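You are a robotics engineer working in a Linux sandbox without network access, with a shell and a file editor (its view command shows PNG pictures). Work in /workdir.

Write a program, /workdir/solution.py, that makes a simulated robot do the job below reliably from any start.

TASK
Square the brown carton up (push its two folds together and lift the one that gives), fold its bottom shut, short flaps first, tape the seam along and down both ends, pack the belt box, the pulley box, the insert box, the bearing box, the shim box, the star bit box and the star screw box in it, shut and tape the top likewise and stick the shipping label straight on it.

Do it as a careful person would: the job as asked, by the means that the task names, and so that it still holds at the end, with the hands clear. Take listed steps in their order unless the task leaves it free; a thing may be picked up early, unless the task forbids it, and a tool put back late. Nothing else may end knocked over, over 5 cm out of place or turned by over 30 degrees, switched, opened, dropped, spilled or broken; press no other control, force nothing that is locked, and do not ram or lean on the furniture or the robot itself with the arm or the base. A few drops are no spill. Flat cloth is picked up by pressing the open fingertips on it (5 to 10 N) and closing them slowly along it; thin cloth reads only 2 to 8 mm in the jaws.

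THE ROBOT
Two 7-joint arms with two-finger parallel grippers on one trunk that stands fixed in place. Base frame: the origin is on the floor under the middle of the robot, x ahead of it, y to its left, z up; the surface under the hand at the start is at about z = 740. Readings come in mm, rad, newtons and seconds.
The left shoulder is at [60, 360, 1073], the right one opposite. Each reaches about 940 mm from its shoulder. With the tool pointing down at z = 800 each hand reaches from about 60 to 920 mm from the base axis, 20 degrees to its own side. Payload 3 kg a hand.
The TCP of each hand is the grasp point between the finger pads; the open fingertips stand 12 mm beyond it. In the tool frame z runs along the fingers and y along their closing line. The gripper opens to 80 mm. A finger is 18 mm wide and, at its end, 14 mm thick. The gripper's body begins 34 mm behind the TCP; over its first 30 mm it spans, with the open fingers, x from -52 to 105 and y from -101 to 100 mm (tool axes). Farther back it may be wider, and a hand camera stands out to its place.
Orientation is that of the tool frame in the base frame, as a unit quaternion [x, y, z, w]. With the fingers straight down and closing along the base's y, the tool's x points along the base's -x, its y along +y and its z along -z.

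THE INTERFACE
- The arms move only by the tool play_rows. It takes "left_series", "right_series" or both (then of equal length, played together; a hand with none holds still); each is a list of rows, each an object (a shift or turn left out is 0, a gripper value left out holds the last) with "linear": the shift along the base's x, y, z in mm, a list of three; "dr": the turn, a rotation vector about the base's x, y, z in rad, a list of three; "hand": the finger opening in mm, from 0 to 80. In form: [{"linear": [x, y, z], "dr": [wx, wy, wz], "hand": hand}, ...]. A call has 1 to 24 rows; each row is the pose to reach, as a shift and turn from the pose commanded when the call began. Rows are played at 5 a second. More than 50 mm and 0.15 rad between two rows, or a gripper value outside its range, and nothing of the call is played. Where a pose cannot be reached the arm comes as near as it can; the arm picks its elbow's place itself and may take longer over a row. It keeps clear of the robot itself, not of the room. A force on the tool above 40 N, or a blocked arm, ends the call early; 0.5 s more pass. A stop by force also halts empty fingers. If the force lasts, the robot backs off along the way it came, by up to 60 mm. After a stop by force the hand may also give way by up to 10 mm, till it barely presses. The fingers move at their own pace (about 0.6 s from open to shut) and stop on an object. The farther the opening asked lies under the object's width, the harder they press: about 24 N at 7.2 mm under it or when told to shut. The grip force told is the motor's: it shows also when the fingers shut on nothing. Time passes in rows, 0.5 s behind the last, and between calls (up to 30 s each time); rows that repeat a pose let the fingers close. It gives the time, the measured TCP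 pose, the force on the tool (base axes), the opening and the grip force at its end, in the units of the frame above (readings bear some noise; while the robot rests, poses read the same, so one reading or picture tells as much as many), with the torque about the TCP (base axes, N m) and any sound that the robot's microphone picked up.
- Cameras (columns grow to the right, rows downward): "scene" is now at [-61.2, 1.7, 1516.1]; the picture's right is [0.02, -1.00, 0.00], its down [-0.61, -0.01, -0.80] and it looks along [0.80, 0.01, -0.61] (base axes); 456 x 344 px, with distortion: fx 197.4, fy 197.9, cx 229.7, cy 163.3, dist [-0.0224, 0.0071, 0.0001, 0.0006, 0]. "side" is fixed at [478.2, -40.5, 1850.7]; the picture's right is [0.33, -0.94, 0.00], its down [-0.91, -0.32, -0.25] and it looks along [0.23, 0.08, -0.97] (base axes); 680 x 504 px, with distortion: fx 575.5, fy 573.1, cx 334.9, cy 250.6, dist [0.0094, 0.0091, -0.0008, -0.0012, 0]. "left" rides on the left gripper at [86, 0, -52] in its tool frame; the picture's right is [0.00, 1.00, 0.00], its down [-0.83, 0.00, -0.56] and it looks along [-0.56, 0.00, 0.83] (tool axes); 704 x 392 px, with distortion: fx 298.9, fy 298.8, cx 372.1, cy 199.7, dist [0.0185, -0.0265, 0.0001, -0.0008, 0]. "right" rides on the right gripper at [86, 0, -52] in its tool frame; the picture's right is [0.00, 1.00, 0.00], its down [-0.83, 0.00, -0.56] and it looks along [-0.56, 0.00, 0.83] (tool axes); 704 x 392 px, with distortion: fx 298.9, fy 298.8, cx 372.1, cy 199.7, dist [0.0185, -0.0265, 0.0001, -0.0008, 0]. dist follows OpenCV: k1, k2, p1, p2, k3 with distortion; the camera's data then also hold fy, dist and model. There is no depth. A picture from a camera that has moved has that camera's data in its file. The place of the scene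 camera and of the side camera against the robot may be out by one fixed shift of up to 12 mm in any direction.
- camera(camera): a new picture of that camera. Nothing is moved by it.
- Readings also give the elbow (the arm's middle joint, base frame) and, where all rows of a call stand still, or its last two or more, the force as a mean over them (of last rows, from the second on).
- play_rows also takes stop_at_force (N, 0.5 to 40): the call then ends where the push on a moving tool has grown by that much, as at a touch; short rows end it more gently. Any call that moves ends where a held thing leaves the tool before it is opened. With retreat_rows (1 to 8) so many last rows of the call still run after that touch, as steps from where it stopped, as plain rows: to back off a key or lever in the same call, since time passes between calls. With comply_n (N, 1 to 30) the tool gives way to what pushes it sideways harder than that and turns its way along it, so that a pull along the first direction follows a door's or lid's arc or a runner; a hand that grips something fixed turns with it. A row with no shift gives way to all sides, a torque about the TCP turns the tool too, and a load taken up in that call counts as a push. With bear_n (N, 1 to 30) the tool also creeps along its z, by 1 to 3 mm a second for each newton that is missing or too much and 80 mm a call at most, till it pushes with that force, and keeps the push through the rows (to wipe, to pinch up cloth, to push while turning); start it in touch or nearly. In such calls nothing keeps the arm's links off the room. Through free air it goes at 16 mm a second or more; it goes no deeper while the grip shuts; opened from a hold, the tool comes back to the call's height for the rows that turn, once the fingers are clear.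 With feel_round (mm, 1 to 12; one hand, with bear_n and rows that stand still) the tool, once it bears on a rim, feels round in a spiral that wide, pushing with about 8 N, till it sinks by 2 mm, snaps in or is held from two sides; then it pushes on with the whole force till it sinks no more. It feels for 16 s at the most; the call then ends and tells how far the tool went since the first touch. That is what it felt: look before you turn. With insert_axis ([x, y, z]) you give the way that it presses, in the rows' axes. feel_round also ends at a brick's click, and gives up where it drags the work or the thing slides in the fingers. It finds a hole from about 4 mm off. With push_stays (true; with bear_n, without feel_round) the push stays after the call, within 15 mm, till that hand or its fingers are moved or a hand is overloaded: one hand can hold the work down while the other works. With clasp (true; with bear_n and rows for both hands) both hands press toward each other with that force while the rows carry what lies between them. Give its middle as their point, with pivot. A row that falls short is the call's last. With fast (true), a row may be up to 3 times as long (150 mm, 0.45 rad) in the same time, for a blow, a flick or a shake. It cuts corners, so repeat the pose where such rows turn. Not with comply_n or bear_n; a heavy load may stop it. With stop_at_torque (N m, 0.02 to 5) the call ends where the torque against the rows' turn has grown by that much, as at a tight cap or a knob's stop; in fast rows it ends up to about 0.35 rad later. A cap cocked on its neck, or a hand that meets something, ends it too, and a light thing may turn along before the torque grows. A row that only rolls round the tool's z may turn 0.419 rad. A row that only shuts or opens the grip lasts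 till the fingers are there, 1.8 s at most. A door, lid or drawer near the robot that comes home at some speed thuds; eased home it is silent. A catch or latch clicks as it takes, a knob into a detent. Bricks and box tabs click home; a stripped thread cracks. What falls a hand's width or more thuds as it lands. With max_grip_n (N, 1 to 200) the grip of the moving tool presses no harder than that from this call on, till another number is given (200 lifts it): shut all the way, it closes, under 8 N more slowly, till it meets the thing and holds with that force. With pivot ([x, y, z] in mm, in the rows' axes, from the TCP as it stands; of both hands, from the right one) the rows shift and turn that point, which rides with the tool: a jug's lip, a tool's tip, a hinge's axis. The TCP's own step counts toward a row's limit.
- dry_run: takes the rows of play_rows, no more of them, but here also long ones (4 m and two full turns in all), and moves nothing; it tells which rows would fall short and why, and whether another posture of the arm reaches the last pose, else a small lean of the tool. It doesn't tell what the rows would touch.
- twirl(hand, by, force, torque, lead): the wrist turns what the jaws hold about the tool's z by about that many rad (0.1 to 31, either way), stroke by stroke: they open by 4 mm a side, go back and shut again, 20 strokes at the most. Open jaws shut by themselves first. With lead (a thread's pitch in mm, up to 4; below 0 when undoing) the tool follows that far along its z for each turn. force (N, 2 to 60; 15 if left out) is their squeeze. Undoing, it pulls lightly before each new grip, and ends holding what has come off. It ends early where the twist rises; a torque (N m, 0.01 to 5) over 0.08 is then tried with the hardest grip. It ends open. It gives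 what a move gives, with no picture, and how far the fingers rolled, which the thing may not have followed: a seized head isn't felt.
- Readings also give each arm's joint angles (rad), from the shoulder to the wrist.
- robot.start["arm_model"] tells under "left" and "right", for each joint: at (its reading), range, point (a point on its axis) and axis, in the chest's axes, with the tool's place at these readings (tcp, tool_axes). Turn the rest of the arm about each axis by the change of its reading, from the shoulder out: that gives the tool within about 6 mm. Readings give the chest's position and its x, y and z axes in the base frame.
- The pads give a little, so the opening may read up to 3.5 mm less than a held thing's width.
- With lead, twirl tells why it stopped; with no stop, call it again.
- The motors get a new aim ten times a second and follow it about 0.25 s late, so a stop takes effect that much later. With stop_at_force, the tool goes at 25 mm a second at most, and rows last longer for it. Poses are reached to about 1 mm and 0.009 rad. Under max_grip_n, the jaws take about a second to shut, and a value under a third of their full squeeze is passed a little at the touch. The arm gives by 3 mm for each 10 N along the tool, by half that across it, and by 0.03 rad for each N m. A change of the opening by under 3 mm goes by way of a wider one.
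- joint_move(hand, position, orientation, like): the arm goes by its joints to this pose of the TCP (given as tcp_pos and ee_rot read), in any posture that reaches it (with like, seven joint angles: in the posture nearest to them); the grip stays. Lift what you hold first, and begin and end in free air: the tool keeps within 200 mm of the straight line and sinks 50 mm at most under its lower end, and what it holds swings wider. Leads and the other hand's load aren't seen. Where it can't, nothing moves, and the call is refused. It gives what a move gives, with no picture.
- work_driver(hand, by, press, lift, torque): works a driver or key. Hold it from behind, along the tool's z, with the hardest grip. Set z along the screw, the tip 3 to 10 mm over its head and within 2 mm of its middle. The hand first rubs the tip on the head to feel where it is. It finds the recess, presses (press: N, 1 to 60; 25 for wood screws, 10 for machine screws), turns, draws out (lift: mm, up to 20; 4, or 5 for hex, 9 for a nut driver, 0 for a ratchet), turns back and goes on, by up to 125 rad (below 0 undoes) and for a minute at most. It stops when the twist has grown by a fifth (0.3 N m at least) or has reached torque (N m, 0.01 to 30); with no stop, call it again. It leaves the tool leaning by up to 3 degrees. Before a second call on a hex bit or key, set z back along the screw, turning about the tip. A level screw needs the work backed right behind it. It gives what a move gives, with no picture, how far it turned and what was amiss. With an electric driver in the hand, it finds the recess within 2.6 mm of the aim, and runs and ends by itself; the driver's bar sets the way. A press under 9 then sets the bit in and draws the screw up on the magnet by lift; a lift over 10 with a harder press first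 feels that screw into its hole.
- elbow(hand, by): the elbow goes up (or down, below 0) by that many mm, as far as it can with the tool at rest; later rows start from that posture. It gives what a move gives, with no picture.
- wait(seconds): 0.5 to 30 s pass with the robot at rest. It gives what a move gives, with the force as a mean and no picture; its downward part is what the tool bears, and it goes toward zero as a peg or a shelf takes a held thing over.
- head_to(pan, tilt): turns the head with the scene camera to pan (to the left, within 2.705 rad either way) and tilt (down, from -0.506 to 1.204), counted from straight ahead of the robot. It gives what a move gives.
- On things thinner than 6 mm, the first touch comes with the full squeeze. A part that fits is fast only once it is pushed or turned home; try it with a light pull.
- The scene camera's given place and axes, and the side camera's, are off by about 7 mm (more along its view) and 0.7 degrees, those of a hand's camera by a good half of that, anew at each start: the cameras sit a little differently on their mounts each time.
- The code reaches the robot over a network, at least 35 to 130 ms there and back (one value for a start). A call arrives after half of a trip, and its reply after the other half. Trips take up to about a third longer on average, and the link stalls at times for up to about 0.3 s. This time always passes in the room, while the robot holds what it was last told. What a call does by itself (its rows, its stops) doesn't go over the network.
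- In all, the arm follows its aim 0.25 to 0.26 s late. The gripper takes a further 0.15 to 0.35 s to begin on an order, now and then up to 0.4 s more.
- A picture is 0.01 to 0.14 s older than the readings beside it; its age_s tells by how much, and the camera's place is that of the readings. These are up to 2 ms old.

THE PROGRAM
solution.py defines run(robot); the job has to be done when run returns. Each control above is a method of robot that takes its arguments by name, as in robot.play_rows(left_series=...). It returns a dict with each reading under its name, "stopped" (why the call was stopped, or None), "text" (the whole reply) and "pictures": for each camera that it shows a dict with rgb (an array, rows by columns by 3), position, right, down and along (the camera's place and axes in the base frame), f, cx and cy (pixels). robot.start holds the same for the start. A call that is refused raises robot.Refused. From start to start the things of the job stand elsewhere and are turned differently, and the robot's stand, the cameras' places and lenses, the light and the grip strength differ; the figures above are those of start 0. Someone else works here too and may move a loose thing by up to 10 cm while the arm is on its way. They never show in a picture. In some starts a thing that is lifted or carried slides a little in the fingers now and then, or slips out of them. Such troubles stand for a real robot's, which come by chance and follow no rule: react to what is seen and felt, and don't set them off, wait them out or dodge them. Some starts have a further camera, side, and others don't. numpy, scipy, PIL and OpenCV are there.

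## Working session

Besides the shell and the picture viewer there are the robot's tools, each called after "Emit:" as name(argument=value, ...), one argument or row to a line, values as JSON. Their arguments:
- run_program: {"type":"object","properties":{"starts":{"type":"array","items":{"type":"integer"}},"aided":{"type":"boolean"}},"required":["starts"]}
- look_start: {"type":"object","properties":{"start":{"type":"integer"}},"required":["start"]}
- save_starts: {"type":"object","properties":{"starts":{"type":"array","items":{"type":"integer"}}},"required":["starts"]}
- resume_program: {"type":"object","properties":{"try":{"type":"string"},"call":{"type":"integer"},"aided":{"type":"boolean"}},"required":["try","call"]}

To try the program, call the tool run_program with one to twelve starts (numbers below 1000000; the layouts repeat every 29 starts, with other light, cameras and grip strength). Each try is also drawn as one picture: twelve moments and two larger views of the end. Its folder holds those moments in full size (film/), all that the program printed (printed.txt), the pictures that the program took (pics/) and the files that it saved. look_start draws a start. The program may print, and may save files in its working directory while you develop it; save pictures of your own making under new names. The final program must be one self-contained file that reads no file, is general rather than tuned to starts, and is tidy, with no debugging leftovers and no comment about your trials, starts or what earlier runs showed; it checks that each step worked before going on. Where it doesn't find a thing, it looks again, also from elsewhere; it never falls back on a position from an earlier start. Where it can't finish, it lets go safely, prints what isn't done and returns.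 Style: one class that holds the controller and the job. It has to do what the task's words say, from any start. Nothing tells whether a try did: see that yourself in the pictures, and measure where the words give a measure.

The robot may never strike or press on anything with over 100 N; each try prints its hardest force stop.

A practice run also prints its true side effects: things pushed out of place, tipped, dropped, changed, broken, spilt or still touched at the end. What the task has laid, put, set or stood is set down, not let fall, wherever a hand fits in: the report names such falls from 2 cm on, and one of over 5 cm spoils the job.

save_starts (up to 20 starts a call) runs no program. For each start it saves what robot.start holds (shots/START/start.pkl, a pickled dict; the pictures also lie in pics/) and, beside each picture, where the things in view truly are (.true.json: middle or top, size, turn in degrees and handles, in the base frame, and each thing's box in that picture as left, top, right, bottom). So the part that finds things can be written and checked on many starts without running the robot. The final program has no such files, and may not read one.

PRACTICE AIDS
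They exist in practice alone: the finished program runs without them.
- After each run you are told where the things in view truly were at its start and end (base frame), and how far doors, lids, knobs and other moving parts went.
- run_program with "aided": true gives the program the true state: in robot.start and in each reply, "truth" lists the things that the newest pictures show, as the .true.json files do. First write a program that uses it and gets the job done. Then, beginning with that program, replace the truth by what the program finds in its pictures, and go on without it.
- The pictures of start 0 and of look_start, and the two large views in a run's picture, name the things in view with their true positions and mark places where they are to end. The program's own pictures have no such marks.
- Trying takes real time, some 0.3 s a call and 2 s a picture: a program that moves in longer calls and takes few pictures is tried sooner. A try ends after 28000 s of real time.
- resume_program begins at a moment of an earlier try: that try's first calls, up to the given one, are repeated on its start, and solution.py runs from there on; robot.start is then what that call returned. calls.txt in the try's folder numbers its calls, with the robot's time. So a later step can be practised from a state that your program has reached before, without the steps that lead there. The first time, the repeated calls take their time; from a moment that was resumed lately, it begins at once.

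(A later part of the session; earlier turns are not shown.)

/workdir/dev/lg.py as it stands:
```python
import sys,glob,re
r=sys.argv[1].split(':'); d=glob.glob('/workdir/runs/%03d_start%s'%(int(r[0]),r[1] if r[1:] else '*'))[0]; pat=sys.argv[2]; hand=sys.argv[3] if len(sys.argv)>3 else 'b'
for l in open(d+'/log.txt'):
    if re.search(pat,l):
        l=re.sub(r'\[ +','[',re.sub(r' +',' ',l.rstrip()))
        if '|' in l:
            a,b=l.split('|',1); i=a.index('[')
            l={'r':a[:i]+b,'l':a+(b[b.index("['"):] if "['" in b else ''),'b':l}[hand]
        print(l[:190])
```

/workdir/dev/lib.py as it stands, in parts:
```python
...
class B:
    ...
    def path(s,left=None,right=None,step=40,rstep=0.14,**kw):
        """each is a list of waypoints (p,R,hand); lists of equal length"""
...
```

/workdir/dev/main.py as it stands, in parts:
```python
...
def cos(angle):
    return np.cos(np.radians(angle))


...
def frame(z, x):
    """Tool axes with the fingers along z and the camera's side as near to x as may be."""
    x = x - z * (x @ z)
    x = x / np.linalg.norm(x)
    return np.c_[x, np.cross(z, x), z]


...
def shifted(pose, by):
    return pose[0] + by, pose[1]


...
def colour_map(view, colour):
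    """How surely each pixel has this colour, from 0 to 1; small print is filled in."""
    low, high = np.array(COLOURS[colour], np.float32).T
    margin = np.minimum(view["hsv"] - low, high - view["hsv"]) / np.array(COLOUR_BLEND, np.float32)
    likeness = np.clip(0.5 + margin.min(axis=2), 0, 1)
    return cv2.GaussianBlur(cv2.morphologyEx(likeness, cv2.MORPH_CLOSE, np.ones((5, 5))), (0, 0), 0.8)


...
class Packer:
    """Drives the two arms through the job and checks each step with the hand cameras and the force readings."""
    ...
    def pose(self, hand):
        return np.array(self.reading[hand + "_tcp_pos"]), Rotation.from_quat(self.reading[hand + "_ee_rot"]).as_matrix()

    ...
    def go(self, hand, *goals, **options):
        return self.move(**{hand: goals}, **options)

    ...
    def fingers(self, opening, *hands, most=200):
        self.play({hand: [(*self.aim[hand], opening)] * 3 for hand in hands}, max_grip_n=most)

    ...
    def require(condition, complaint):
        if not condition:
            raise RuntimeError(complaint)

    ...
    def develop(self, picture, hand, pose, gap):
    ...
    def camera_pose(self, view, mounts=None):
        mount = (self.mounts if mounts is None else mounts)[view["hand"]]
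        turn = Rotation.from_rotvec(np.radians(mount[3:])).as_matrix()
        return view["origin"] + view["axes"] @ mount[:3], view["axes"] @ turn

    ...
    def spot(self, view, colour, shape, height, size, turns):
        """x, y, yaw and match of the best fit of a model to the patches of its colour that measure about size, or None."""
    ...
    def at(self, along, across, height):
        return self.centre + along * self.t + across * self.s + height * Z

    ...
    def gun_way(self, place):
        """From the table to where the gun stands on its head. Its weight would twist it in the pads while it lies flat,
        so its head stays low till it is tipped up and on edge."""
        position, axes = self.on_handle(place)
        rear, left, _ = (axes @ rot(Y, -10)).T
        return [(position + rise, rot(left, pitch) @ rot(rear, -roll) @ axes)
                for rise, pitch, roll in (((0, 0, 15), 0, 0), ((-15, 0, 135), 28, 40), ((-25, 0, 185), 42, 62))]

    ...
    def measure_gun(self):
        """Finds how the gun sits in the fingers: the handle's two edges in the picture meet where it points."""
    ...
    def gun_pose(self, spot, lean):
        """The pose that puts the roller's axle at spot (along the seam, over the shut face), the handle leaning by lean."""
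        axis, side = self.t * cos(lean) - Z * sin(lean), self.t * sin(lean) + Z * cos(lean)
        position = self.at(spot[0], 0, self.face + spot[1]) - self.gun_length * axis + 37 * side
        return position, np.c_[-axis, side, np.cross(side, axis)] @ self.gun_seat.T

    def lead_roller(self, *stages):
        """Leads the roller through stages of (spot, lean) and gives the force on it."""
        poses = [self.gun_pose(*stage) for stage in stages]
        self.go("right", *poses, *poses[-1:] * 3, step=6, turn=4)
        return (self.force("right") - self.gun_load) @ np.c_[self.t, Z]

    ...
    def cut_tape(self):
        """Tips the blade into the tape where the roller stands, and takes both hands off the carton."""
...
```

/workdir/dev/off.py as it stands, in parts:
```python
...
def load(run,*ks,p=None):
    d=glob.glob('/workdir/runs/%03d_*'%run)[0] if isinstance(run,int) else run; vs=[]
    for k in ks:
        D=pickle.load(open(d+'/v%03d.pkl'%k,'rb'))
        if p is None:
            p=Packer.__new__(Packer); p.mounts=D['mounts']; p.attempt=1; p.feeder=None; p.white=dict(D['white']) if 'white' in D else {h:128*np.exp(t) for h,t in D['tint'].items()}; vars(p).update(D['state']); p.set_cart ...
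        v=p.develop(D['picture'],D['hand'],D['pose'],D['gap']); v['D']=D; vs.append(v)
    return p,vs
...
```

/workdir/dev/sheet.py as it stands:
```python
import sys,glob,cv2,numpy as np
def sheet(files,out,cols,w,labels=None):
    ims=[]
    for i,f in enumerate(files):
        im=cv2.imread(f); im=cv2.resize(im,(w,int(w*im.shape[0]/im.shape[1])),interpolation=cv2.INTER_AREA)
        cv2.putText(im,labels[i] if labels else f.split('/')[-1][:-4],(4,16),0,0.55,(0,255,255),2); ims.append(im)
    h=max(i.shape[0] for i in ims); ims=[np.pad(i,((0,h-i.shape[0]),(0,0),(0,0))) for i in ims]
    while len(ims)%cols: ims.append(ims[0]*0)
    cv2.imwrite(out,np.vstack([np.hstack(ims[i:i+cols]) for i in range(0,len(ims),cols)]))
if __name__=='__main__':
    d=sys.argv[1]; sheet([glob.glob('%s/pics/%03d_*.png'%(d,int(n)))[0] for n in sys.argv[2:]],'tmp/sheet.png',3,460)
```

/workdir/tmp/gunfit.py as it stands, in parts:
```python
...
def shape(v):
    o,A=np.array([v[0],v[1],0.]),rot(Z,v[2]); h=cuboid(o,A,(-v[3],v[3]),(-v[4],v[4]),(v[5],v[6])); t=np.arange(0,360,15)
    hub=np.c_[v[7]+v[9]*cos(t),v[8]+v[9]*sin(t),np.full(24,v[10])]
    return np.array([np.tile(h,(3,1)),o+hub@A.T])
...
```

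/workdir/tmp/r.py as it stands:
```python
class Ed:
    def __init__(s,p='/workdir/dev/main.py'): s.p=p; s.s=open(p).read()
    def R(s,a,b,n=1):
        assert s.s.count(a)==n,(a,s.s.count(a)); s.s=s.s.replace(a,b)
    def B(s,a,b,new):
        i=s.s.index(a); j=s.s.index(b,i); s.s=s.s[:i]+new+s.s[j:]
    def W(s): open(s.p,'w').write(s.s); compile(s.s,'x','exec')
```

View /workdir/runs/123_start294/film.png

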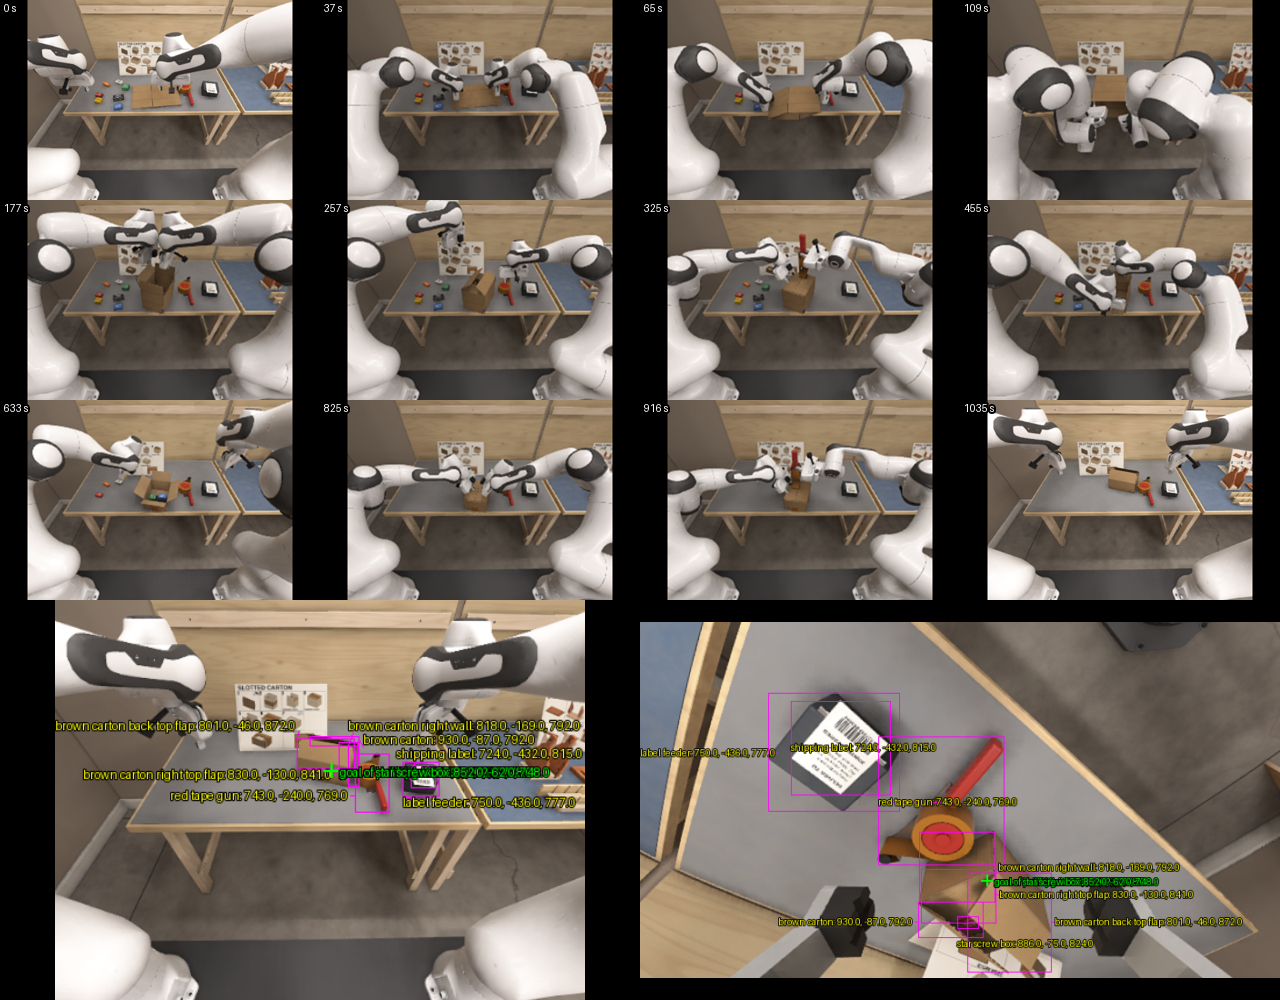

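```bash
cd /workdir && python3 dev/lg.py 123:265 '^(4[5-9][0-9]) (start_tape|roll|tape_seam|cut_tape)' r | cut -c1-120 | sed -n 6,50p; python3 dev/lg.py 123:294 '^(50[5-9]|51[0-5]) |stand v' r | tail -14 | cut -c1-150; ls runs/123_start294/pics | grep png | tail -12 | tr '\n' ' '; grep -c snap runs/1[012]*/log.txt | grep -v ':[012]$'; for f in runs/1[0-2]*/log.txt; do grep -H snap $f | grep -v cut_tape | cut -c1-70; done
```

```text
455 start_tape:1128 t885  [780.9 -32.9 991.4] F[-0.2 -0.1 -4.3] g21.9 Tz0.12
456 start_tape:1128 t886  [779.3 -32.3 990.7] F[0.8 -0.1 -4.1] g21.9 Tz-0.12
457 start_tape:1128 t888  [777.6 -32.8 991.1] F[2.3 -0.4 -4.4] g21.9 Tz-0.34
458 start_tape:1128 t889  [776.7 -32.2 991. ] F[3.2 -0.7 -4.7] g21.9 Tz-0.44
459 start_tape:1128 t891  [776.3 -32. 990.8] F[3.7 -0.7 -4. ] g21.9 Tz-0.52
460 start_tape:1128 t892  [775.1 -31.8 990.7] F[4.1 -0.8 -4. ] g21.9 Tz-0.64 ['heard: rip']
461 start_tape:1129 t897  [765.5 -29.6 1043. ] F[0.5 -0.8 -4.1] g21.9 Tz0.10 ['heard: rip']
462 start_tape:1129 t899  [765.4 -29.6 1043. ] F[0. 0.2 -4.2] g21.9 Tz0.15
463 roll:1105 t900  [765.5 -29.6 1038.6] F[-0.4 -0.3 2.6] g21.9 Tz0.23
464 roll:1105 t902  [765.2 -29.5 1038.6] F[-0.2 -0.7 5.3] g21.9 Tz0.16
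465 roll:1105 t904  [746.3 -25.4 1038.7] F[1.1 -0.2 5.1] g21.9 Tz-0.06 ['heard: rip']
466 roll:1105 t906  [723.1 -21.9 1038.8] F[1.4 0.3 7.7] g21.9 Tz-0.08 ['heard: rip']
469 roll:1105 t908  [723.1 -21.7 1038.8] F[1.2 -0.5 8. ] g21.9 Tz-0.14
470 tape_seam:1148 t913  [723. -21.4 1038.8] F[0.5 -0.3 8.5] g21.9 Tz0.01
471 tape_seam:1150 t914  [722.9 -21.5 1038.8] F[0.7 0.1 8.5] g21.9 Tz0.03
475 roll:1105 t920  [678.5 -12.5 1038.8] F[0.7 -0.1 6. ] g21.9 Tz-0.01 ['heard: rip, rip']
476 roll:1105 t923  [628.7 -2.3 1038.6] F[1.1 0.1 6. ] g21.9 Tz-0.07 ['heard: rip, rip']
477 roll:1105 t926  [590.5 5.8 1038.7] F[1. 0.2 8.4] g21.9 Tz-0.07 ['heard: rip']
478 roll:1105 t928  [573.7 8.6 1038.8] F[1.3 -0. 6.3] g21.9 Tz-0.05 ['heard: rip']
479 tape_seam:1155 t933  [445.1 33.6 995.8] F[0.8 0.2 -4. ] g22.0 Tz0.26 ['heard: rip']
480 tape_seam:1155 t939  [370.9 49.4 887. ] F[-4.4 1. -3.3] g22.5 Tz0.47
481 tape_seam:1155 t942  [352.6 51.4 839.1] F[-0. 0.1 -4. ] g21.8 Tz0.23
482 roll:1105 t943  [359.9 50.2 839.2] F[0.1 -0.2 -4.2] g21.8 Tz0.26
483 roll:1105 t945  [361.9 50.2 839.6] F[-3.7 0.2 -4. ] g22.1 Tz0.23
484 roll:1105 t946  [362.2 49.8 839.3] F[-8.1 1. -4. ] g22.1 Tz0.27
485 roll:1105 t948  [362.3 49.8 839.3] F[-7.9 1.2 -4.1] g22.1 Tz0.27
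486 roll:1105 t949  [362.8 50.4 824.1] F[-7. 1.2 -3.5] g21.8 Tz0.14 ['heard: rip']
487 roll:1105 t951  [362.7 50.1 808.9] F[-7.2 1.4 -3.3] g21.8 Tz0.08
488 cut_tape:1168 t957  [404.9 42.3 920.2] F[-3. 0.5 -5.6] g21.8 Tz0.67 ['heard: rip, rip']
489 cut_tape:1168 t959  [426.2 37.9 941.7] F[-2.9 0.4 -4. ] g21.8 Tz0.61
490 cut_tape:1171 t961  [442.4 34.2 952.7] F[-3.4 1.2 -4.3] g22.1 Tz0.84
491 cut_tape:1171 t963  [458.2 31. 964.1] F[-5.9 0.1 -2.9] g22.1 Tz0.89 ['heard: snap']
492 cut_tape:1173 t966  [415.1 39.6 962.8] F[-0.3 0.2 -4.9] g22.1 Tz0.24
493 cut_tape:1174 t967  [415.3 39.9 962.4] F[0.7 -0.5 -4.8] g22.1 Tz0.20
494 cut_tape:1176 t970  [560.6 -163.8 1047.7] F[-0.9 0.5 -4.3] g22.1 Tz0.21
 stand v37 [668.3 -10.7 -11.5] [-57.6 -18.7 3.5 2.2] m0.74
 stand v39 [668.2 -10.7 -11.6] [-58.7 -17.6 -54.9 -53.2] m0.63
 stand v55 [668.5 -10.8 -11.7] [-58.6 -18. -54.4 -53.1] m0.66
 stand v57 [665.4 -9. -11.6] [53. 52.4 -51.9 -53.6] m0.72
 stand v59 [664.7 -11.3 -12. ] [112. 112. 58.3 56.7] m0.86
505 watch:821 t985  [631.9 -161.7 1068.8] F[-0.2 -0.7 0.2] g79.7 Tz-0.00
506 look:407 t986  [632. -161.6 1068.8] F[0. 0.1 -0.1] g79.7 Tz0.02
508 look:407 t987  [632. -161.6 1068.8] F[-0.3 -0.3 0.4] g79.7 Tz-0.03
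 stand v66 [664.7 -11.3 -12. ] [112. 112. 58.3 56.7] m0.19
510 watch:821 t989  [559.3 -213.3 1070.3] F[0.4 -0.4 -0.7] g79.7 Tz0.01
511 look:407 t990  [559.6 -213. 1070.6] F[0.1 -0. 0.2] g79.7 Tz0.01
513 look:407 t991  [559.6 -213. 1070.6] F[0.1 0.2 0. ] g79.7 Tz0.01
 stand v68 [852.1 -61.6 71.9] [112. 79.6 58.9 152.7] m0.76
515 watch:821 t994  [809.6 -153.7 1070.7] F[0. 0.5 -0.7] g79.7 Tz0.01 ['right hand out of reach, approached as far as the arm can: row 7 (row 7: the a
454_right.png 473_left.png 475_right.png 479_right.png 483_right.png 489_right.png 497_right.png 520_right.png 559_left.png 561_right.png 564_left.png 566_right.png runs/116_start146/log.txt:6
runs/117_start146/log.txt:6
runs/118_start146/log.txt:4
runs/119_start146/log.txt:4
runs/116_start146/log.txt:575 snap:1625 t1148 [ 679.1  147.6 1068.5] F
runs/116_start146/log.txt:589 snap:1625 t1160 [ 679.1  147.6 1068.5] F
runs/116_start146/log.txt:593 snap:1625 t1164 [ 679.1  147.6 1068.5] F
runs/116_start146/log.txt:597 snap:1625 t1167 [ 679.2  147.5 1068.5] F
runs/116_start146/log.txt:601 snap:1625 t1170 [ 679.1  147.6 1068.5] F
runs/116_start146/log.txt:605 snap:1625 t1173 [ 679.1  147.6 1068.5] F
runs/117_start146/log.txt:576 snap:1625 t1149 [ 679.1  147.6 1068.5] F
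runs/117_start146/log.txt:590 snap:1625 t1159 [ 679.1  147.6 1068.5] F
runs/117_start146/log.txt:594 snap:1625 t1163 [ 679.1  147.6 1068.5] F
runs/117_start146/log.txt:598 snap:1625 t1166 [ 679.1  147.6 1068.5] F
runs/117_start146/log.txt:602 snap:1625 t1169 [ 679.1  147.6 1068.5] F
runs/117_start146/log.txt:606 snap:1625 t1172 [ 679.1  147.6 1068.5] F
runs/118_start146/log.txt:576 snap:1625 t1149 [ 679.1  147.6 1068.5] F
runs/118_start146/log.txt:590 snap:1625 t1159 [ 679.1  147.7 1068.5] F
runs/118_start146/log.txt:594 snap:1625 t1163 [ 679.1  147.5 1068.5] F
runs/118_start146/log.txt:598 snap:1625 t1166 [ 679.1  147.6 1068.5] F
runs/119_start146/log.txt:576 snap:1625 t1149 [ 679.1  147.6 1068.5] F
runs/119_start146/log.txt:590 snap:1625 t1159 [ 679.1  147.6 1068.5] F
runs/119_start146/log.txt:594 snap:1625 t1164 [ 679.1  147.6 1068.5] F
runs/119_start146/log.txt:598 snap:1625 t1166 [ 679.2  147.5 1068.5] F
runs/123_start294/log.txt:477 roll:1105 t916 [678.9  59.1 859.5] F[-3.
```

```bash
cd /workdir && ls runs/123_start265/pics | grep png | tail -12 | tr '\n' ' '; python3 - <<'E'
import sys,glob; sys.path.insert(0,'dev')
from sheet import sheet
a='runs/123_start294/pics/'; b=sorted(glob.glob('runs/123_start265/pics/*.png'))
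g=[p for p in b if 480<int(p.split('/')[-1][:3])<530]
sheet([a+'497_right.png',a+'520_right.png',g[-2],g[-1],a+'564_left.png',a+'566_right.png'],'tmp/sheet.png',2,700)
E
python3 dev/lg.py 123:294 '^(42[6-9]|43[0-9]|440) |tape gun v' r | cut -c1-130 | tail -16;  python3 dev/lg.py 123:265 '^(42[6-9]|43[0-9]|440) |tape gun v|seat' r | cut -c1-130 | tail -19
```

```text
474_left.png 476_right.png 481_right.png 485_right.png 491_right.png 499_right.png 521_right.png 557_left.png 559_right.png 562_right.png 618_left.png 620_right.png  red tape gun v23 [655.7 -261.7 2.2 1. ]
 red tape gun v24 [655.5 -261.7 2.2 0.9]
427 take_gun:966 t835  [619.4 -279.2 1099.5] F[1.1 0.7 -0.8] g79.8 Tz-0.02
428 seek:536 t836  [640.4 -270.2 998.1] F[-0.4 0.1 0.2] g69.5 Tz-0.05
429 look:407 t838  [640.5 -270.5 998.3] F[-0. -0.2 -0.2] g69.5 Tz0.00
 red tape gun v60 [653.2 -261.7 0.9 1. ]
431 home_in:556 t839  [705.6 -260.3 897.3] F[0.1 0.6 -0.2] g79.5 Tz-0.04
432 seek:536 t840  [706.9 -259.5 826.6] F[0.4 -0.2 -0.6] g79.5 Tz-0.01
433 look:407 t842  [706.8 -259.8 827. ] F[-0.1 -0.1 -0.1] g79.5 Tz-0.04
 red tape gun v61 [652.9 -261.6 0.9 0.9]
435 grip_handle:954 t843  [705.2 -260.1 807.2] F[0.5 0. -0.4] g69.7 Tz0.01
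436 reach:293 t845  [704.6 -258.9 768.4] F[0. 0.5 0. ] g69.7 Tz-0.01
437 grip_handle:958 t847  [704.6 -259. 768.6] F[-0.3 -0.1 0.4] g21.8 Tz-0.01
438 take_gun:978 t850  [679.3 -259.8 952.7] F[-0.1 -0.1 -4. ] g22.2 Tz0.26
439 look:407 t851  [679.2 -260.7 952. ] F[-0. -0. -4.2] g22.2 Tz0.27
 seat droop -0.0 twist -0.2
 seat droop 0.1 twist -0.2
426 take_gun:966 t842  [621.3 -280. 1099.4] F[0. 0.2 0.5] g79.8 Tz-0.01
427 seek:536 t844  [640.5 -269.6 999.2] F[0.1 0.4 -0.2] g69.9 Tz-0.00
428 look:407 t845  [640.4 -269.6 999.2] F[-0. 0. -0.1] g69.9 Tz0.01
 red tape gun v60 [657.1 -264.4 2.5 1. ]
430 home_in:556 t846  [707.3 -261.5 897.7] F[-0.2 0.3 0.4] g79.8 Tz-0.01
431 seek:536 t847  [707.8 -262.9 828.1] F[-0.1 0.4 0.5] g79.8 Tz-0.00
432 look:407 t848  [707.6 -262.7 827.7] F[-0. -0.2 -0. ] g79.8 Tz-0.03
 red tape gun v61 [657.5 -264.4 2.5 0.9]
434 grip_handle:954 t850  [708.1 -262.3 808.3] F[0.3 0.3 0.4] g69.8 Tz-0.00
435 reach:293 t852  [708.1 -262.5 767. ] F[0.9 0.4 0.7] g69.8 Tz-0.03
436 grip_handle:958 t854  [708. -262.4 767. ] F[-0.2 0.5 0.2] g21.9 Tz-0.07
437 take_gun:978 t857  [684.5 -262.3 953.5] F[0. 0.7 -3.8] g21.9 Tz0.26
438 look:407 t858  [684.2 -262.1 953.1] F[-0.1 -0.1 -4.1] g21.9 Tz0.23
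 seat droop 2.2 twist 0.1
440 tape_seam:1137 t861  [684.1 -261.9 953.3] F[-0.1 1.1 -4.2] g21.9 Tz0.23
 seat droop 0.6 twist -0.3
 seat droop 0.1 twist -0.4
```

View /workdir/tmp/sheet.png

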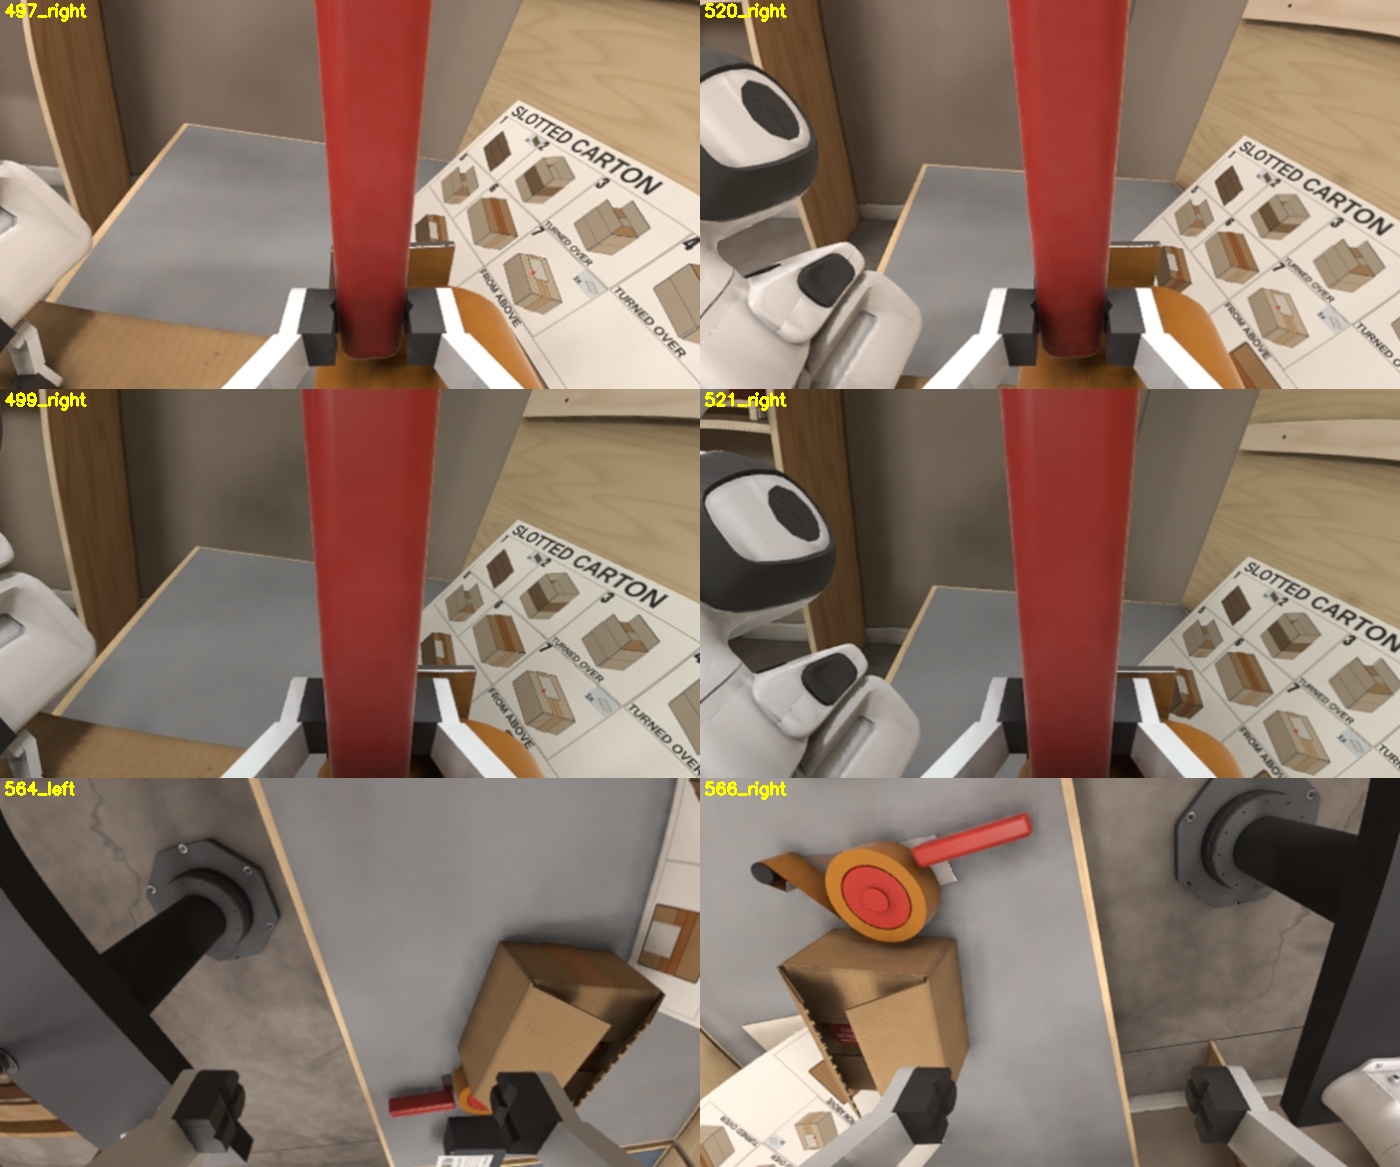

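```bash
cd /workdir && python3 - <<'E'
import cv2,numpy as np
a=cv2.imread('runs/123_start294/pics/564_left.png')[140:300,470:690]; b=cv2.imread('runs/123_start294/pics/566_right.png')[120:280,60:280]
im=np.hstack([cv2.resize(x,None,fx=3,fy=3,interpolation=cv2.INTER_CUBIC) for x in (a,b)])
cv2.imwrite('tmp/z.png',np.clip(im*1.6,0,255).astype(np.uint8))
import glob,re
for f in sorted(glob.glob('runs/123_*/log.txt')+glob.glob('runs/114_*/log.txt')+glob.glob('runs/111_*/log.txt')):
    L=open(f).read().splitlines(); out=[]
    for i,l in enumerate(L):
        if 'start_tape' in l and (i+1<len(L) and ' roll:' in L[i+1]):
            d=[float(x.split()[2]) for x in L[:i] if 'seat droop' in x][-1]
            R=[x for x in L[i+1:i+9] if ' roll:' in x][:5]
            z=float(re.findall(r'\[([^\]]*)\]',R[-1].split('|')[1])[0].split()[2])
            out.append('%4.1f z%.1f r%d'%(d,z-(1118 if z>1080 else 1038),sum('rip' in x for x in R)))
    print(f[5:-8].replace('_start',':'),' | '.join(out),end='   ;; ')
E
```

```text
111:116    ;; 111:117  2.4 z-2.9 r3 |  2.0 z-1.7 r3   ;; 111:118  1.0 z0.9 r2 |  1.5 z1.3 r3   ;; 111:119  0.7 z-1.9 r2 |  0.8 z-0.9 r2   ;; 111:120  0.7 z-2.4 r2 |  0.9 z-0.9 r2   ;; 111:13  1.1 z-3.5 r1 |  1.0 z-1.1 r2   ;; 111:14  1.1 z-1.8 r2   ;; 111:15  1.5 z-2.8 r2 |  1.0 z-2.8 r2   ;; 111:16  1.1 z-2.0 r3 |  0.9 z-3.3 r3   ;; 111:17  1.1 z-1.8 r1 |  1.4 z-3.2 r3   ;; 114:145  0.9 z-0.9 r2 |  0.6 z-0.4 r3   ;; 114:146  1.0 z-2.2 r2   ;; 114:147  1.3 z-1.0 r2 |  1.1 z-0.9 r2   ;; 114:148  2.4 z0.6 r3 |  2.2 z-1.5 r3   ;; 114:149  0.3 z2.3 r3 |  1.0 z3.6 r2   ;; 114:174  1.0 z-3.2 r2 |  5.5 z-0.7 r2   ;; 114:175  1.0 z-1.1 r3 |  1.1 z-2.6 r2   ;; 114:176  0.7 z-0.6 r2 |  1.3 z1.3 r3   ;; 114:177  2.7 z-2.4 r2 |  1.0 z-1.4 r2   ;; 114:178  0.7 z1.8 r3 |  1.2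 z2.4 r3   ;; 114:18  0.9 z-1.8 r2 |  1.2 z-1.2 r2   ;; 114:19  1.3 z-2.4 r2 |  1.9 z-2.4 r2   ;; 123:21  1.2 z-4.9 r1 |  1.1 z-4.3 r2   ;; 123:22  0.5 z-2.7 r2 |  0.8 z0.8 r2   ;; 123:261  1.3 z-1.3 r2 |  1.2 z-0.1 r3   ;; 123:262  0.5 z-1.5 r3 |  4.1 z-0.2 r3   ;; 123:263  0.7 z-0.9 r3 |  0.7 z0.3 r2   ;; 123:264  0.7 z-4.3 r3 |  1.1 z-3.3 r2   ;; 123:265 -0.0 z0.2 r2 |  0.6 z0.8 r2   ;; 123:290  1.0 z-0.4 r3 |  3.1 z0.8 r3   ;; 123:291  0.3 z-0.8 r3 |  0.9 z1.2 r3   ;; 123:292  1.1 z-3.5 r2 |  1.2 z-0.7 r3   ;; 123:293  2.9 z1.8 r3 |  1.5 z-1.9 r3   ;; 123:294  4.6 z-1.2 r2 |  7.8 z5.7 r0   ;; 
```

View /workdir/tmp/z.png

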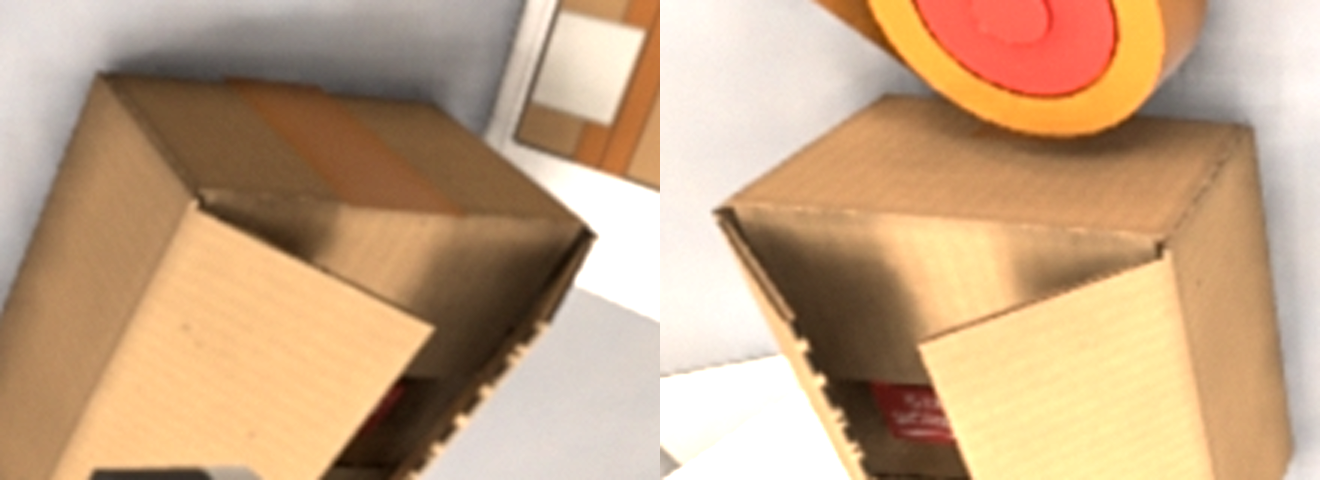

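```bash
cd /workdir && cat dev/off.py | head -20; cat > tmp/seat.py <<'E'
import sys,glob,pickle,re; sys.path.insert(0,'dev')
from main import *
def measure(f):
    d=pickle.load(open(f,'rb'))
    if d['hand']!='right' or not 19<d['gap']<25: return None
    s=Packer.__new__(Packer); s.white=dict(d['white']); s.mounts=d['mounts']
    view=s.develop(d['picture'],'right',d['pose'],d['gap'])
    mask = cv2.morphologyEx((colour_map(view, "handle") > 0.5).astype(np.uint8), cv2.MORPH_OPEN, np.ones((15, 15)))
    _, labels, stats, _ = cv2.connectedComponentsWithStats(mask[20:250])
    if len(stats)<2 or stats[1:,4].max()<10000: return None
    handle = labels == 1 + np.argmax(stats[1:, cv2.CC_STAT_AREA]); planes=[]
    for columns in (np.argmax(handle, axis=1), handle.shape[1] - 1 - np.argmax(handle[:, ::-1], axis=1)):
        edge = np.c_[columns, np.arange(20, 250)].astype(np.float32)
        dx, dy, x, y = cv2.fitLine(edge, cv2.DIST_WELSCH, 0, 0.01, 0.01).ravel()
        planes.append(view["lens"].T @ np.cross((x, y, 1), (dx, dy, 0)))
    o,A=s.camera_pose(view); p,R=d['pose']; c=(o-p)@R; N=np.array(planes)@(R.T@A).T
    rear=np.cross(*N); rear*=np.sign(rear[0])/np.linalg.norm(rear)
    y,z=np.linalg.solve(N[:,1:],N@c-N[:,1]*(-11,11))
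    return 10-np.degrees(np.arcsin(rear[2])),y,z
for d in sorted(glob.glob('runs/123_*')+glob.glob('runs/114_*')):
    out=[]
    for f in sorted(glob.glob(d+'/v*.pkl')):
        k=int(f[-7:-4])
        if k<22 or 36<k<58: continue
        r=measure(f)
        if r: out.append('%4.1f/%5.1f'%(r[0],r[2]))
    print(d[5:].replace('_start',':').ljust(8),' '.join(out))
E
time python3 tmp/seat.py
```

```text
import sys,pickle,glob,types
sys.path.insert(0,'/workdir/dev')
from main import *
import main
np.set_printoptions(precision=1,suppress=True,linewidth=200)
def load(run,*ks,p=None):
    d=glob.glob('/workdir/runs/%03d_*'%run)[0] if isinstance(run,int) else run; vs=[]
    for k in ks:
        D=pickle.load(open(d+'/v%03d.pkl'%k,'rb'))
        if p is None:
            p=Packer.__new__(Packer); p.mounts=D['mounts']; p.attempt=1; p.feeder=None; p.white=dict(D['white']) if 'white' in D else {h:128*np.exp(t) for h,t in D['tint'].items()}; vars(p).update(D['state']); p.set_carton(*p.centre[:2],p.yaw)
        v=p.develop(D['picture'],D['hand'],D['pose'],D['gap']); v['D']=D; vs.append(v)
    return p,vs
def draw(p,v,bodies,colour=None,scale=2,crop=True,pad=40):
    P=v['D']['picture']; im=cv2.undistort(P['rgb'],v['lens'],np.array(P['dist']))[:,:,::-1].copy()
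    if colour: im=np.hstack([im,np.repeat((colour_map(v,colour)*200*(0.4+0.6*v['free']))[...,None],3,2).astype(np.uint8)])
    im=cv2.resize(im,None,fx=scale,fy=scale,interpolation=cv2.INTER_CUBIC); W=704*scale; parts=[im[:,:W].copy()]+([im[:,W:].copy()] if colour else [])
    if bodies is not None:
        o=(p.project(v,bodies)+0.5)*scale-0.5
        for q in parts:
114:145   1.0/-11.5  1.0/-11.3  0.8/-11.6  2.0/-10.3  0.6/-11.9  0.7/-11.6
114:146   1.5/ -5.6  1.0/ -6.0  0.8/ -6.7  2.5/ -5.1
114:147   1.0/ -9.4  1.3/ -9.0  0.8/ -9.4  2.0/-10.1  1.1/-10.7  0.7/-11.0
114:148   2.7/-11.5  2.4/-11.6  3.4/-10.9  3.3/ -8.8  2.2/-10.2  3.1/-10.0
114:149   0.9/ -9.6  0.3/-10.6  0.3/-10.7  1.7/ -7.6  1.0/ -8.2  0.5/ -9.3
114:174   1.2/-10.9  1.0/-11.5  0.7/-11.6  6.6/ -8.7  5.5/-10.2  5.5/-10.4
114:175   1.4/ -8.9  1.0/ -9.7  0.7/-10.5  2.8/ -7.2  1.1/ -9.3  1.0/ -9.4
114:176   1.0/-10.1  0.7/-10.3  0.9/-10.2  1.8/ -8.1  1.3/ -8.7  1.1/ -9.3
114:177   3.1/-11.4  2.7/-11.6  2.7/-11.6  2.7/ -7.6  1.0/ -9.1  0.8/ -9.4
114:178   1.1/-10.9  0.7/-11.8  0.2/-12.2  2.5/ -6.7  1.2/ -8.2  0.9/ -9.3
114:18    0.8/-10.6  0.9/-10.6  0.9/-10.8  2.2/ -8.1  1.2/ -9.4  1.0/ -9.3
114:19    1.8/-11.0  1.3/-11.6  1.5/-11.2  3.2/ -9.9  1.9/-11.8  2.2/-11.4
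123:21    1.7/-11.5  1.2/-13.0  1.4/-12.4  2.4/ -8.7  1.1/-10.3  1.1/-11.3
123:22    1.1/-10.7  0.5/-11.4  0.4/-11.6  2.1/-11.4  0.8/-13.0  0.4/-13.7
123:261   0.9/ -9.6  1.3/ -9.4  0.9/-10.5  2.7/ -8.7  1.2/-10.6  0.9/-11.0
123:262   1.0/-12.4  0.5/-12.6  0.7/-12.6  4.9/-12.2  4.1/-12.7  4.0/-13.1
123:263   1.1/ -9.6  0.7/ -9.4  1.1/ -9.2  2.0/ -9.3  0.7/-11.0  0.7/-11.1
123:264   1.4/-11.3  0.7/-12.4  0.6/-12.5  2.4/-11.0  1.1/-12.7  0.9/-13.3
123:265   1.2/-12.1 -0.0/-13.5  0.1/-13.8  2.2/-10.5  0.6/-12.2  0.1/-12.9
123:290   1.1/ -9.4  1.0/ -9.3  1.0/ -9.4  4.5/-10.0  3.1/-11.2  3.2/-11.5
123:291   0.9/-13.6  0.3/-14.1  0.8/-13.5  1.5/-13.0  0.9/-13.6  0.7/-14.0
123:292   1.1/ -9.8  1.1/-10.2  0.9/-10.1  2.3/ -8.5  1.2/ -9.7  1.3/ -9.8
123:293   3.8/ -9.0  2.9/ -9.6  3.4/ -9.8  3.5/ -5.8  1.5/ -7.8  1.4/ -7.7
123:294   5.1/ -8.6  4.6/ -9.5  4.7/ -9.3  8.7/ 11.8  7.8/ 10.8  8.6/  9.9
real	0m4.890s
user	0m4.414s
sys	0m0.884s
```

```bash
cd /workdir && cat > tmp/e.py <<'E'
from r import Ed
e=Ed()
e.R('''        self.gun_seat, self.gun_load, self.gun_length = np.eye(3), np.zeros(3), 179.0
''','''        self.gun_seat, self.gun_sunk, self.gun_load, self.gun_length = np.eye(3), 0.0, np.zeros(3), 179.0
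''')
e.R('''        self.go("right", *self.gun_way(place)[1:], step=25)
        self.measure_gun()
''','''        self.go("right", *self.gun_way(place)[1:], step=25)
        self.check_gun()
''')
e.R('''        """Finds how the gun sits in the fingers: the handle's two edges in the picture meet where it points."""
''','''        """Finds how the gun sits in the fingers.

        The handle's two edges in the picture meet where it points, and lie the closer the farther it has sunk."""
''')
e.R('''        rear = self.pose("right")[1].T @ self.camera_pose(view)[1] @ np.cross(*planes)
        rear *= np.sign(rear[0]) / np.linalg.norm(rear)
        self.require(rear[0] > cos(25), "the gun has turned in the fingers")
        self.gun_seat = frame(np.cross(rear, Y) / np.linalg.norm(np.cross(rear, Y)), rear)
''','''        (position, axes), (eye, eye_axes) = self.pose("right"), self.camera_pose(view)
        planes = np.array(planes) @ eye_axes.T @ axes
        rear = np.cross(*planes)
        rear *= np.sign(rear[0]) / np.linalg.norm(rear)
        self.require(rear[0] > cos(25), "the gun has turned in the fingers")
        self.gun_seat = frame(np.cross(rear, Y) / np.linalg.norm(np.cross(rear, Y)), rear)
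        _, depth = np.linalg.solve(planes[:, 1:], planes @ axes.T @ (eye - position) - planes[:, 1] * (-11, 11))
        self.gun_sunk = np.clip(depth + 7, 0, 25)

    def check_gun(self):
        """A gun that has slid toward the fingertips has to be put back and gripped anew; it meets the table sooner."""
        self.measure_gun()
        if self.gun_sunk > 6:
            self.held = ("right",), [shifted(pose, self.gun_sunk * Z) for pose in self.held[1]]
            raise RuntimeError("the gun has slid in the fingers")
''')
e.R('''        position = self.at(spot[0], 0, self.face + spot[1]) - self.gun_length * axis + 37 * side
        return position, np.c_[-axis, side, np.cross(side, axis)] @ self.gun_seat.T
''','''        axes = np.c_[-axis, side, np.cross(side, axis)]
        position = self.at(spot[0], 0, self.face + spot[1]) + axes @ (self.gun_length, 37, -self.gun_sunk)
        return position, axes @ self.gun_seat.T
''')
e.R('''            excess = felt @ normal - force
''','''            self.require(not self.parted, "the tape parted on the way")
            excess = felt @ normal - force
''')
e.R('''                self.gun_pose((142, -37), 77), step=25)
        self.measure_gun()
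''','''                self.gun_pose((142, -37), 77), step=25)
        self.check_gun()
''')
e.R('''        self.require(not self.parted, "the tape parted on the way")
        self.cut_tape()
''','''        self.cut_tape()
''')
e.R('''        if facing == 180:
            self.lead_roller(''','''        whole = facing == 180 and spot[1] < -30 and not self.parted
        if facing == 180 and not self.parted:
            self.lead_roller(''')
e.R('self.taped = self.parted and facing == 180','self.taped = whole and self.parted')
e.W()
E
PYTHONPATH=tmp python3 tmp/e.py && python3 -m py_compile dev/main.py && diff dev/main_121.py dev/main.py | grep -c '^[<>]'; awk 'length>126' dev/main.py; cat dev/x8.py; sed -n 70,110p dev/tail.py; python3 dev/lg.py 123:292 ' (slide|press):' l | cut -c1-100 | awk '{print}' | sed -n 1,200p | grep -E '^(2[89]|3[0-9])[0-9] ' | head -30
```

```text
35

class G(Dev):
    def persist(s, step):
        for s.attempt in range(s.first_attempt, 6):
            s.first_attempt = 0
            try: return step()
            except s.troubles as error: problem = error
            s.let_go()
        return problem
def run(robot):
    p = G(Proxy(robot)); vars(p).update(pickle.loads(STATE)); p.aim={h:p.pose(h) for h in HANDS}; p.first_attempt=1
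    if FIRST in (4,16): p.dropped={'right'}; p.gun_home=p.gun_home or (657.,-261.,2.,1.)
    else: p.dropped={'left'}
    p.work(); p.watch()
    def steps(s):
        def wrapped(i, name, step):
            def f():
                s.stage = i
                if s.attempt: print('again', end=' '); print('== again', file=s.robot.log)
                st = {k: v for k, v in vars(s).items() if k not in ('robot', 'reading', 'troubles')}
                if not s.attempt: pickle.dump(st, open('state%02d.pkl' % i, 'wb'))
                print('%d@%d' % (i, s.robot.n + BASE), end='\n' if VERBOSE else ' '); print('== %d %s' % (i, name), file=s.robot.log)
                try: step()
                except Exception as e:
                    print('FAIL', name, repr(e), [(x.name, x.lineno) for x in traceback.extract_tb(e.__traceback__)][1:-1], '#%d' % (s.robot.n + BASE)); raise
            return name, f
        out = []; i = -1
        for x in super().steps():
            if x[1] == s.restore_gun:
                if FIRST <= i <= LAST: out.append(x)
                continue
            i += 1
            if FIRST <= i <= LAST: out.append(wrapped(i, *x))
        return out
    def find_fallen_gun(s, views):
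        r = super().find_fallen_gun(views); k = s.robot.truth.pop('red tape gun', 0)
        print('   gun v%d' % views[-1]['k'], r, k and (k['centre'], k['yaw'], k['tilt']), '#%d' % (s.robot.n + BASE)); return r
    def find_fallen_box(s, views, colour, size):
        r = super().find_fallen_box(views, colour, size); k = s.robot.truth.pop([b[0] for b in BOXES if b[1] == colour][0], 0)
        print('   box v%d' % views[-1]['k'], *r, k and (k['centre'], k['yaw'], k['tilt']), '#%d' % (s.robot.n + BASE)); return r
    def restore_gun(s):
        try: super().restore_gun()
        except s.troubles as e: print('  gun FAIL', str(e)[:90], [(x.name, x.lineno) for x in traceback.extract_tb(e.__traceback__)][1:-1], '#%d' % (s.robot.n + BASE)); raise
def run(robot):
    p = Dev(Proxy(robot))
    if STATE: vars(p).update(pickle.loads(STATE))
    p.attempt = 0
    p.work()
    pickle.dump({k: v for k, v in vars(p).items() if k not in ('robot', 'reading', 'troubles')}, open('state%02d.pkl' % (LAST + 1), 'wb')); print('%d@%d' % (LAST + 1, p.robot.n + BASE))
289 slide:354 t555 [711.5 185.8 821. ] F[-0.3 0.6 0.5] g0.0 
290 slide:355 t557 [703.6 170.5 785.6] F[-0.3 -1. 0.4] g0.0 
291 press:312 t558 [703.6 170.7 785.6] F[-0.2 -0.6 0.7] g0.0 
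292 press:316 t559 [703.6 170.7 785.5] F[-1.3 -0.3 2.6] g0.0 
293 press:312 t560 [703.6 170.7 785.5] F[-1.1 -0.3 2.5] g0.0 
294 press:316 t561 [703.6 170.7 785.5] F[-1.4 -0.7 2.5] g0.0 
295 press:312 t562 [703.6 170.7 785.5] F[-1.2 -0.2 2.8] g0.0 
296 press:316 t563 [703.6 170.7 785.5] F[-2. 0.4 4.8] g0.0 
297 press:312 t564 [703.6 170.7 785.5] F[-2.2 0. 4.7] g0.0 
298 slide:357 t567 [727.9 217.5 785.3] F[-2. -1.9 8.1] g0.0 
299 slide:358 t569 [755.5 270.3 1017.4] F[0.3 0. -1.3] g0.0 
342 slide:354 t636 [737.3 284.7 830.4] F[0.4 -0.4 0.5] g0.0 
343 slide:355 t639 [736.6 282.4 780.1] F[0. -0.7 -0.3] g0.0 
344 press:312 t641 [736.6 282.4 780.1] F[-0.2 -0.3 0.7] g0.0 
345 press:316 t641 [736.9 282.2 780. ] F[-1.6 0.4 3.6] g0.0 
346 press:312 t643 [737. 282.2 780. ] F[-1.7 0.6 4.1] g0.0 
347 slide:357 t644 [724. 280.5 780.5] F[0.4 -0.8 1.5] g0.0 
348 slide:358 t646 [723.9 279.7 1026.6] F[-0.4 -0.3 0.1] g0.0 
358 slide:354 t662 [722. 278.3 832. ] F[0. -0.1 0.1] g0.0 
359 slide:355 t665 [723. 278.6 780.2] F[0. -1.4 -0.6] g0.0 
360 press:312 t666 [723. 278.5 780.1] F[-0.7 0.1 2.1] g0.0 
361 press:316 t666 [723.2 278.4 780.1] F[-1.7 1.4 5.2] g0.0 
362 press:312 t668 [723.3 278.3 780.1] F[-1.7 1.5 4.8] g0.0 
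363 slide:357 t670 [726.2 311.6 780. ] F[0.1 -3.8 9.9] g0.0 
364 slide:358 t672 [722.6 314.6 1028. ] F[0. -0.5 0. ] g0.0 
374 slide:354 t688 [728.3 307.9 829.6] F[-0.9 -0.6 0.8] g0.0 
375 slide:355 t691 [726.4 308.2 780.4] F[0.5 0.2 1.4] g0.0 
376 press:312 t692 [726.4 308.3 780.4] F[-0. -0.2 -0.1] g0.0 
377 press:316 t693 [727.6 308.1 780.1] F[-2.3 -0.3 4. ] g0.0 
378 press:312 t694 [727.6 308.1 780.1] F[-1.1 0.1 3.4] g0.0 
```

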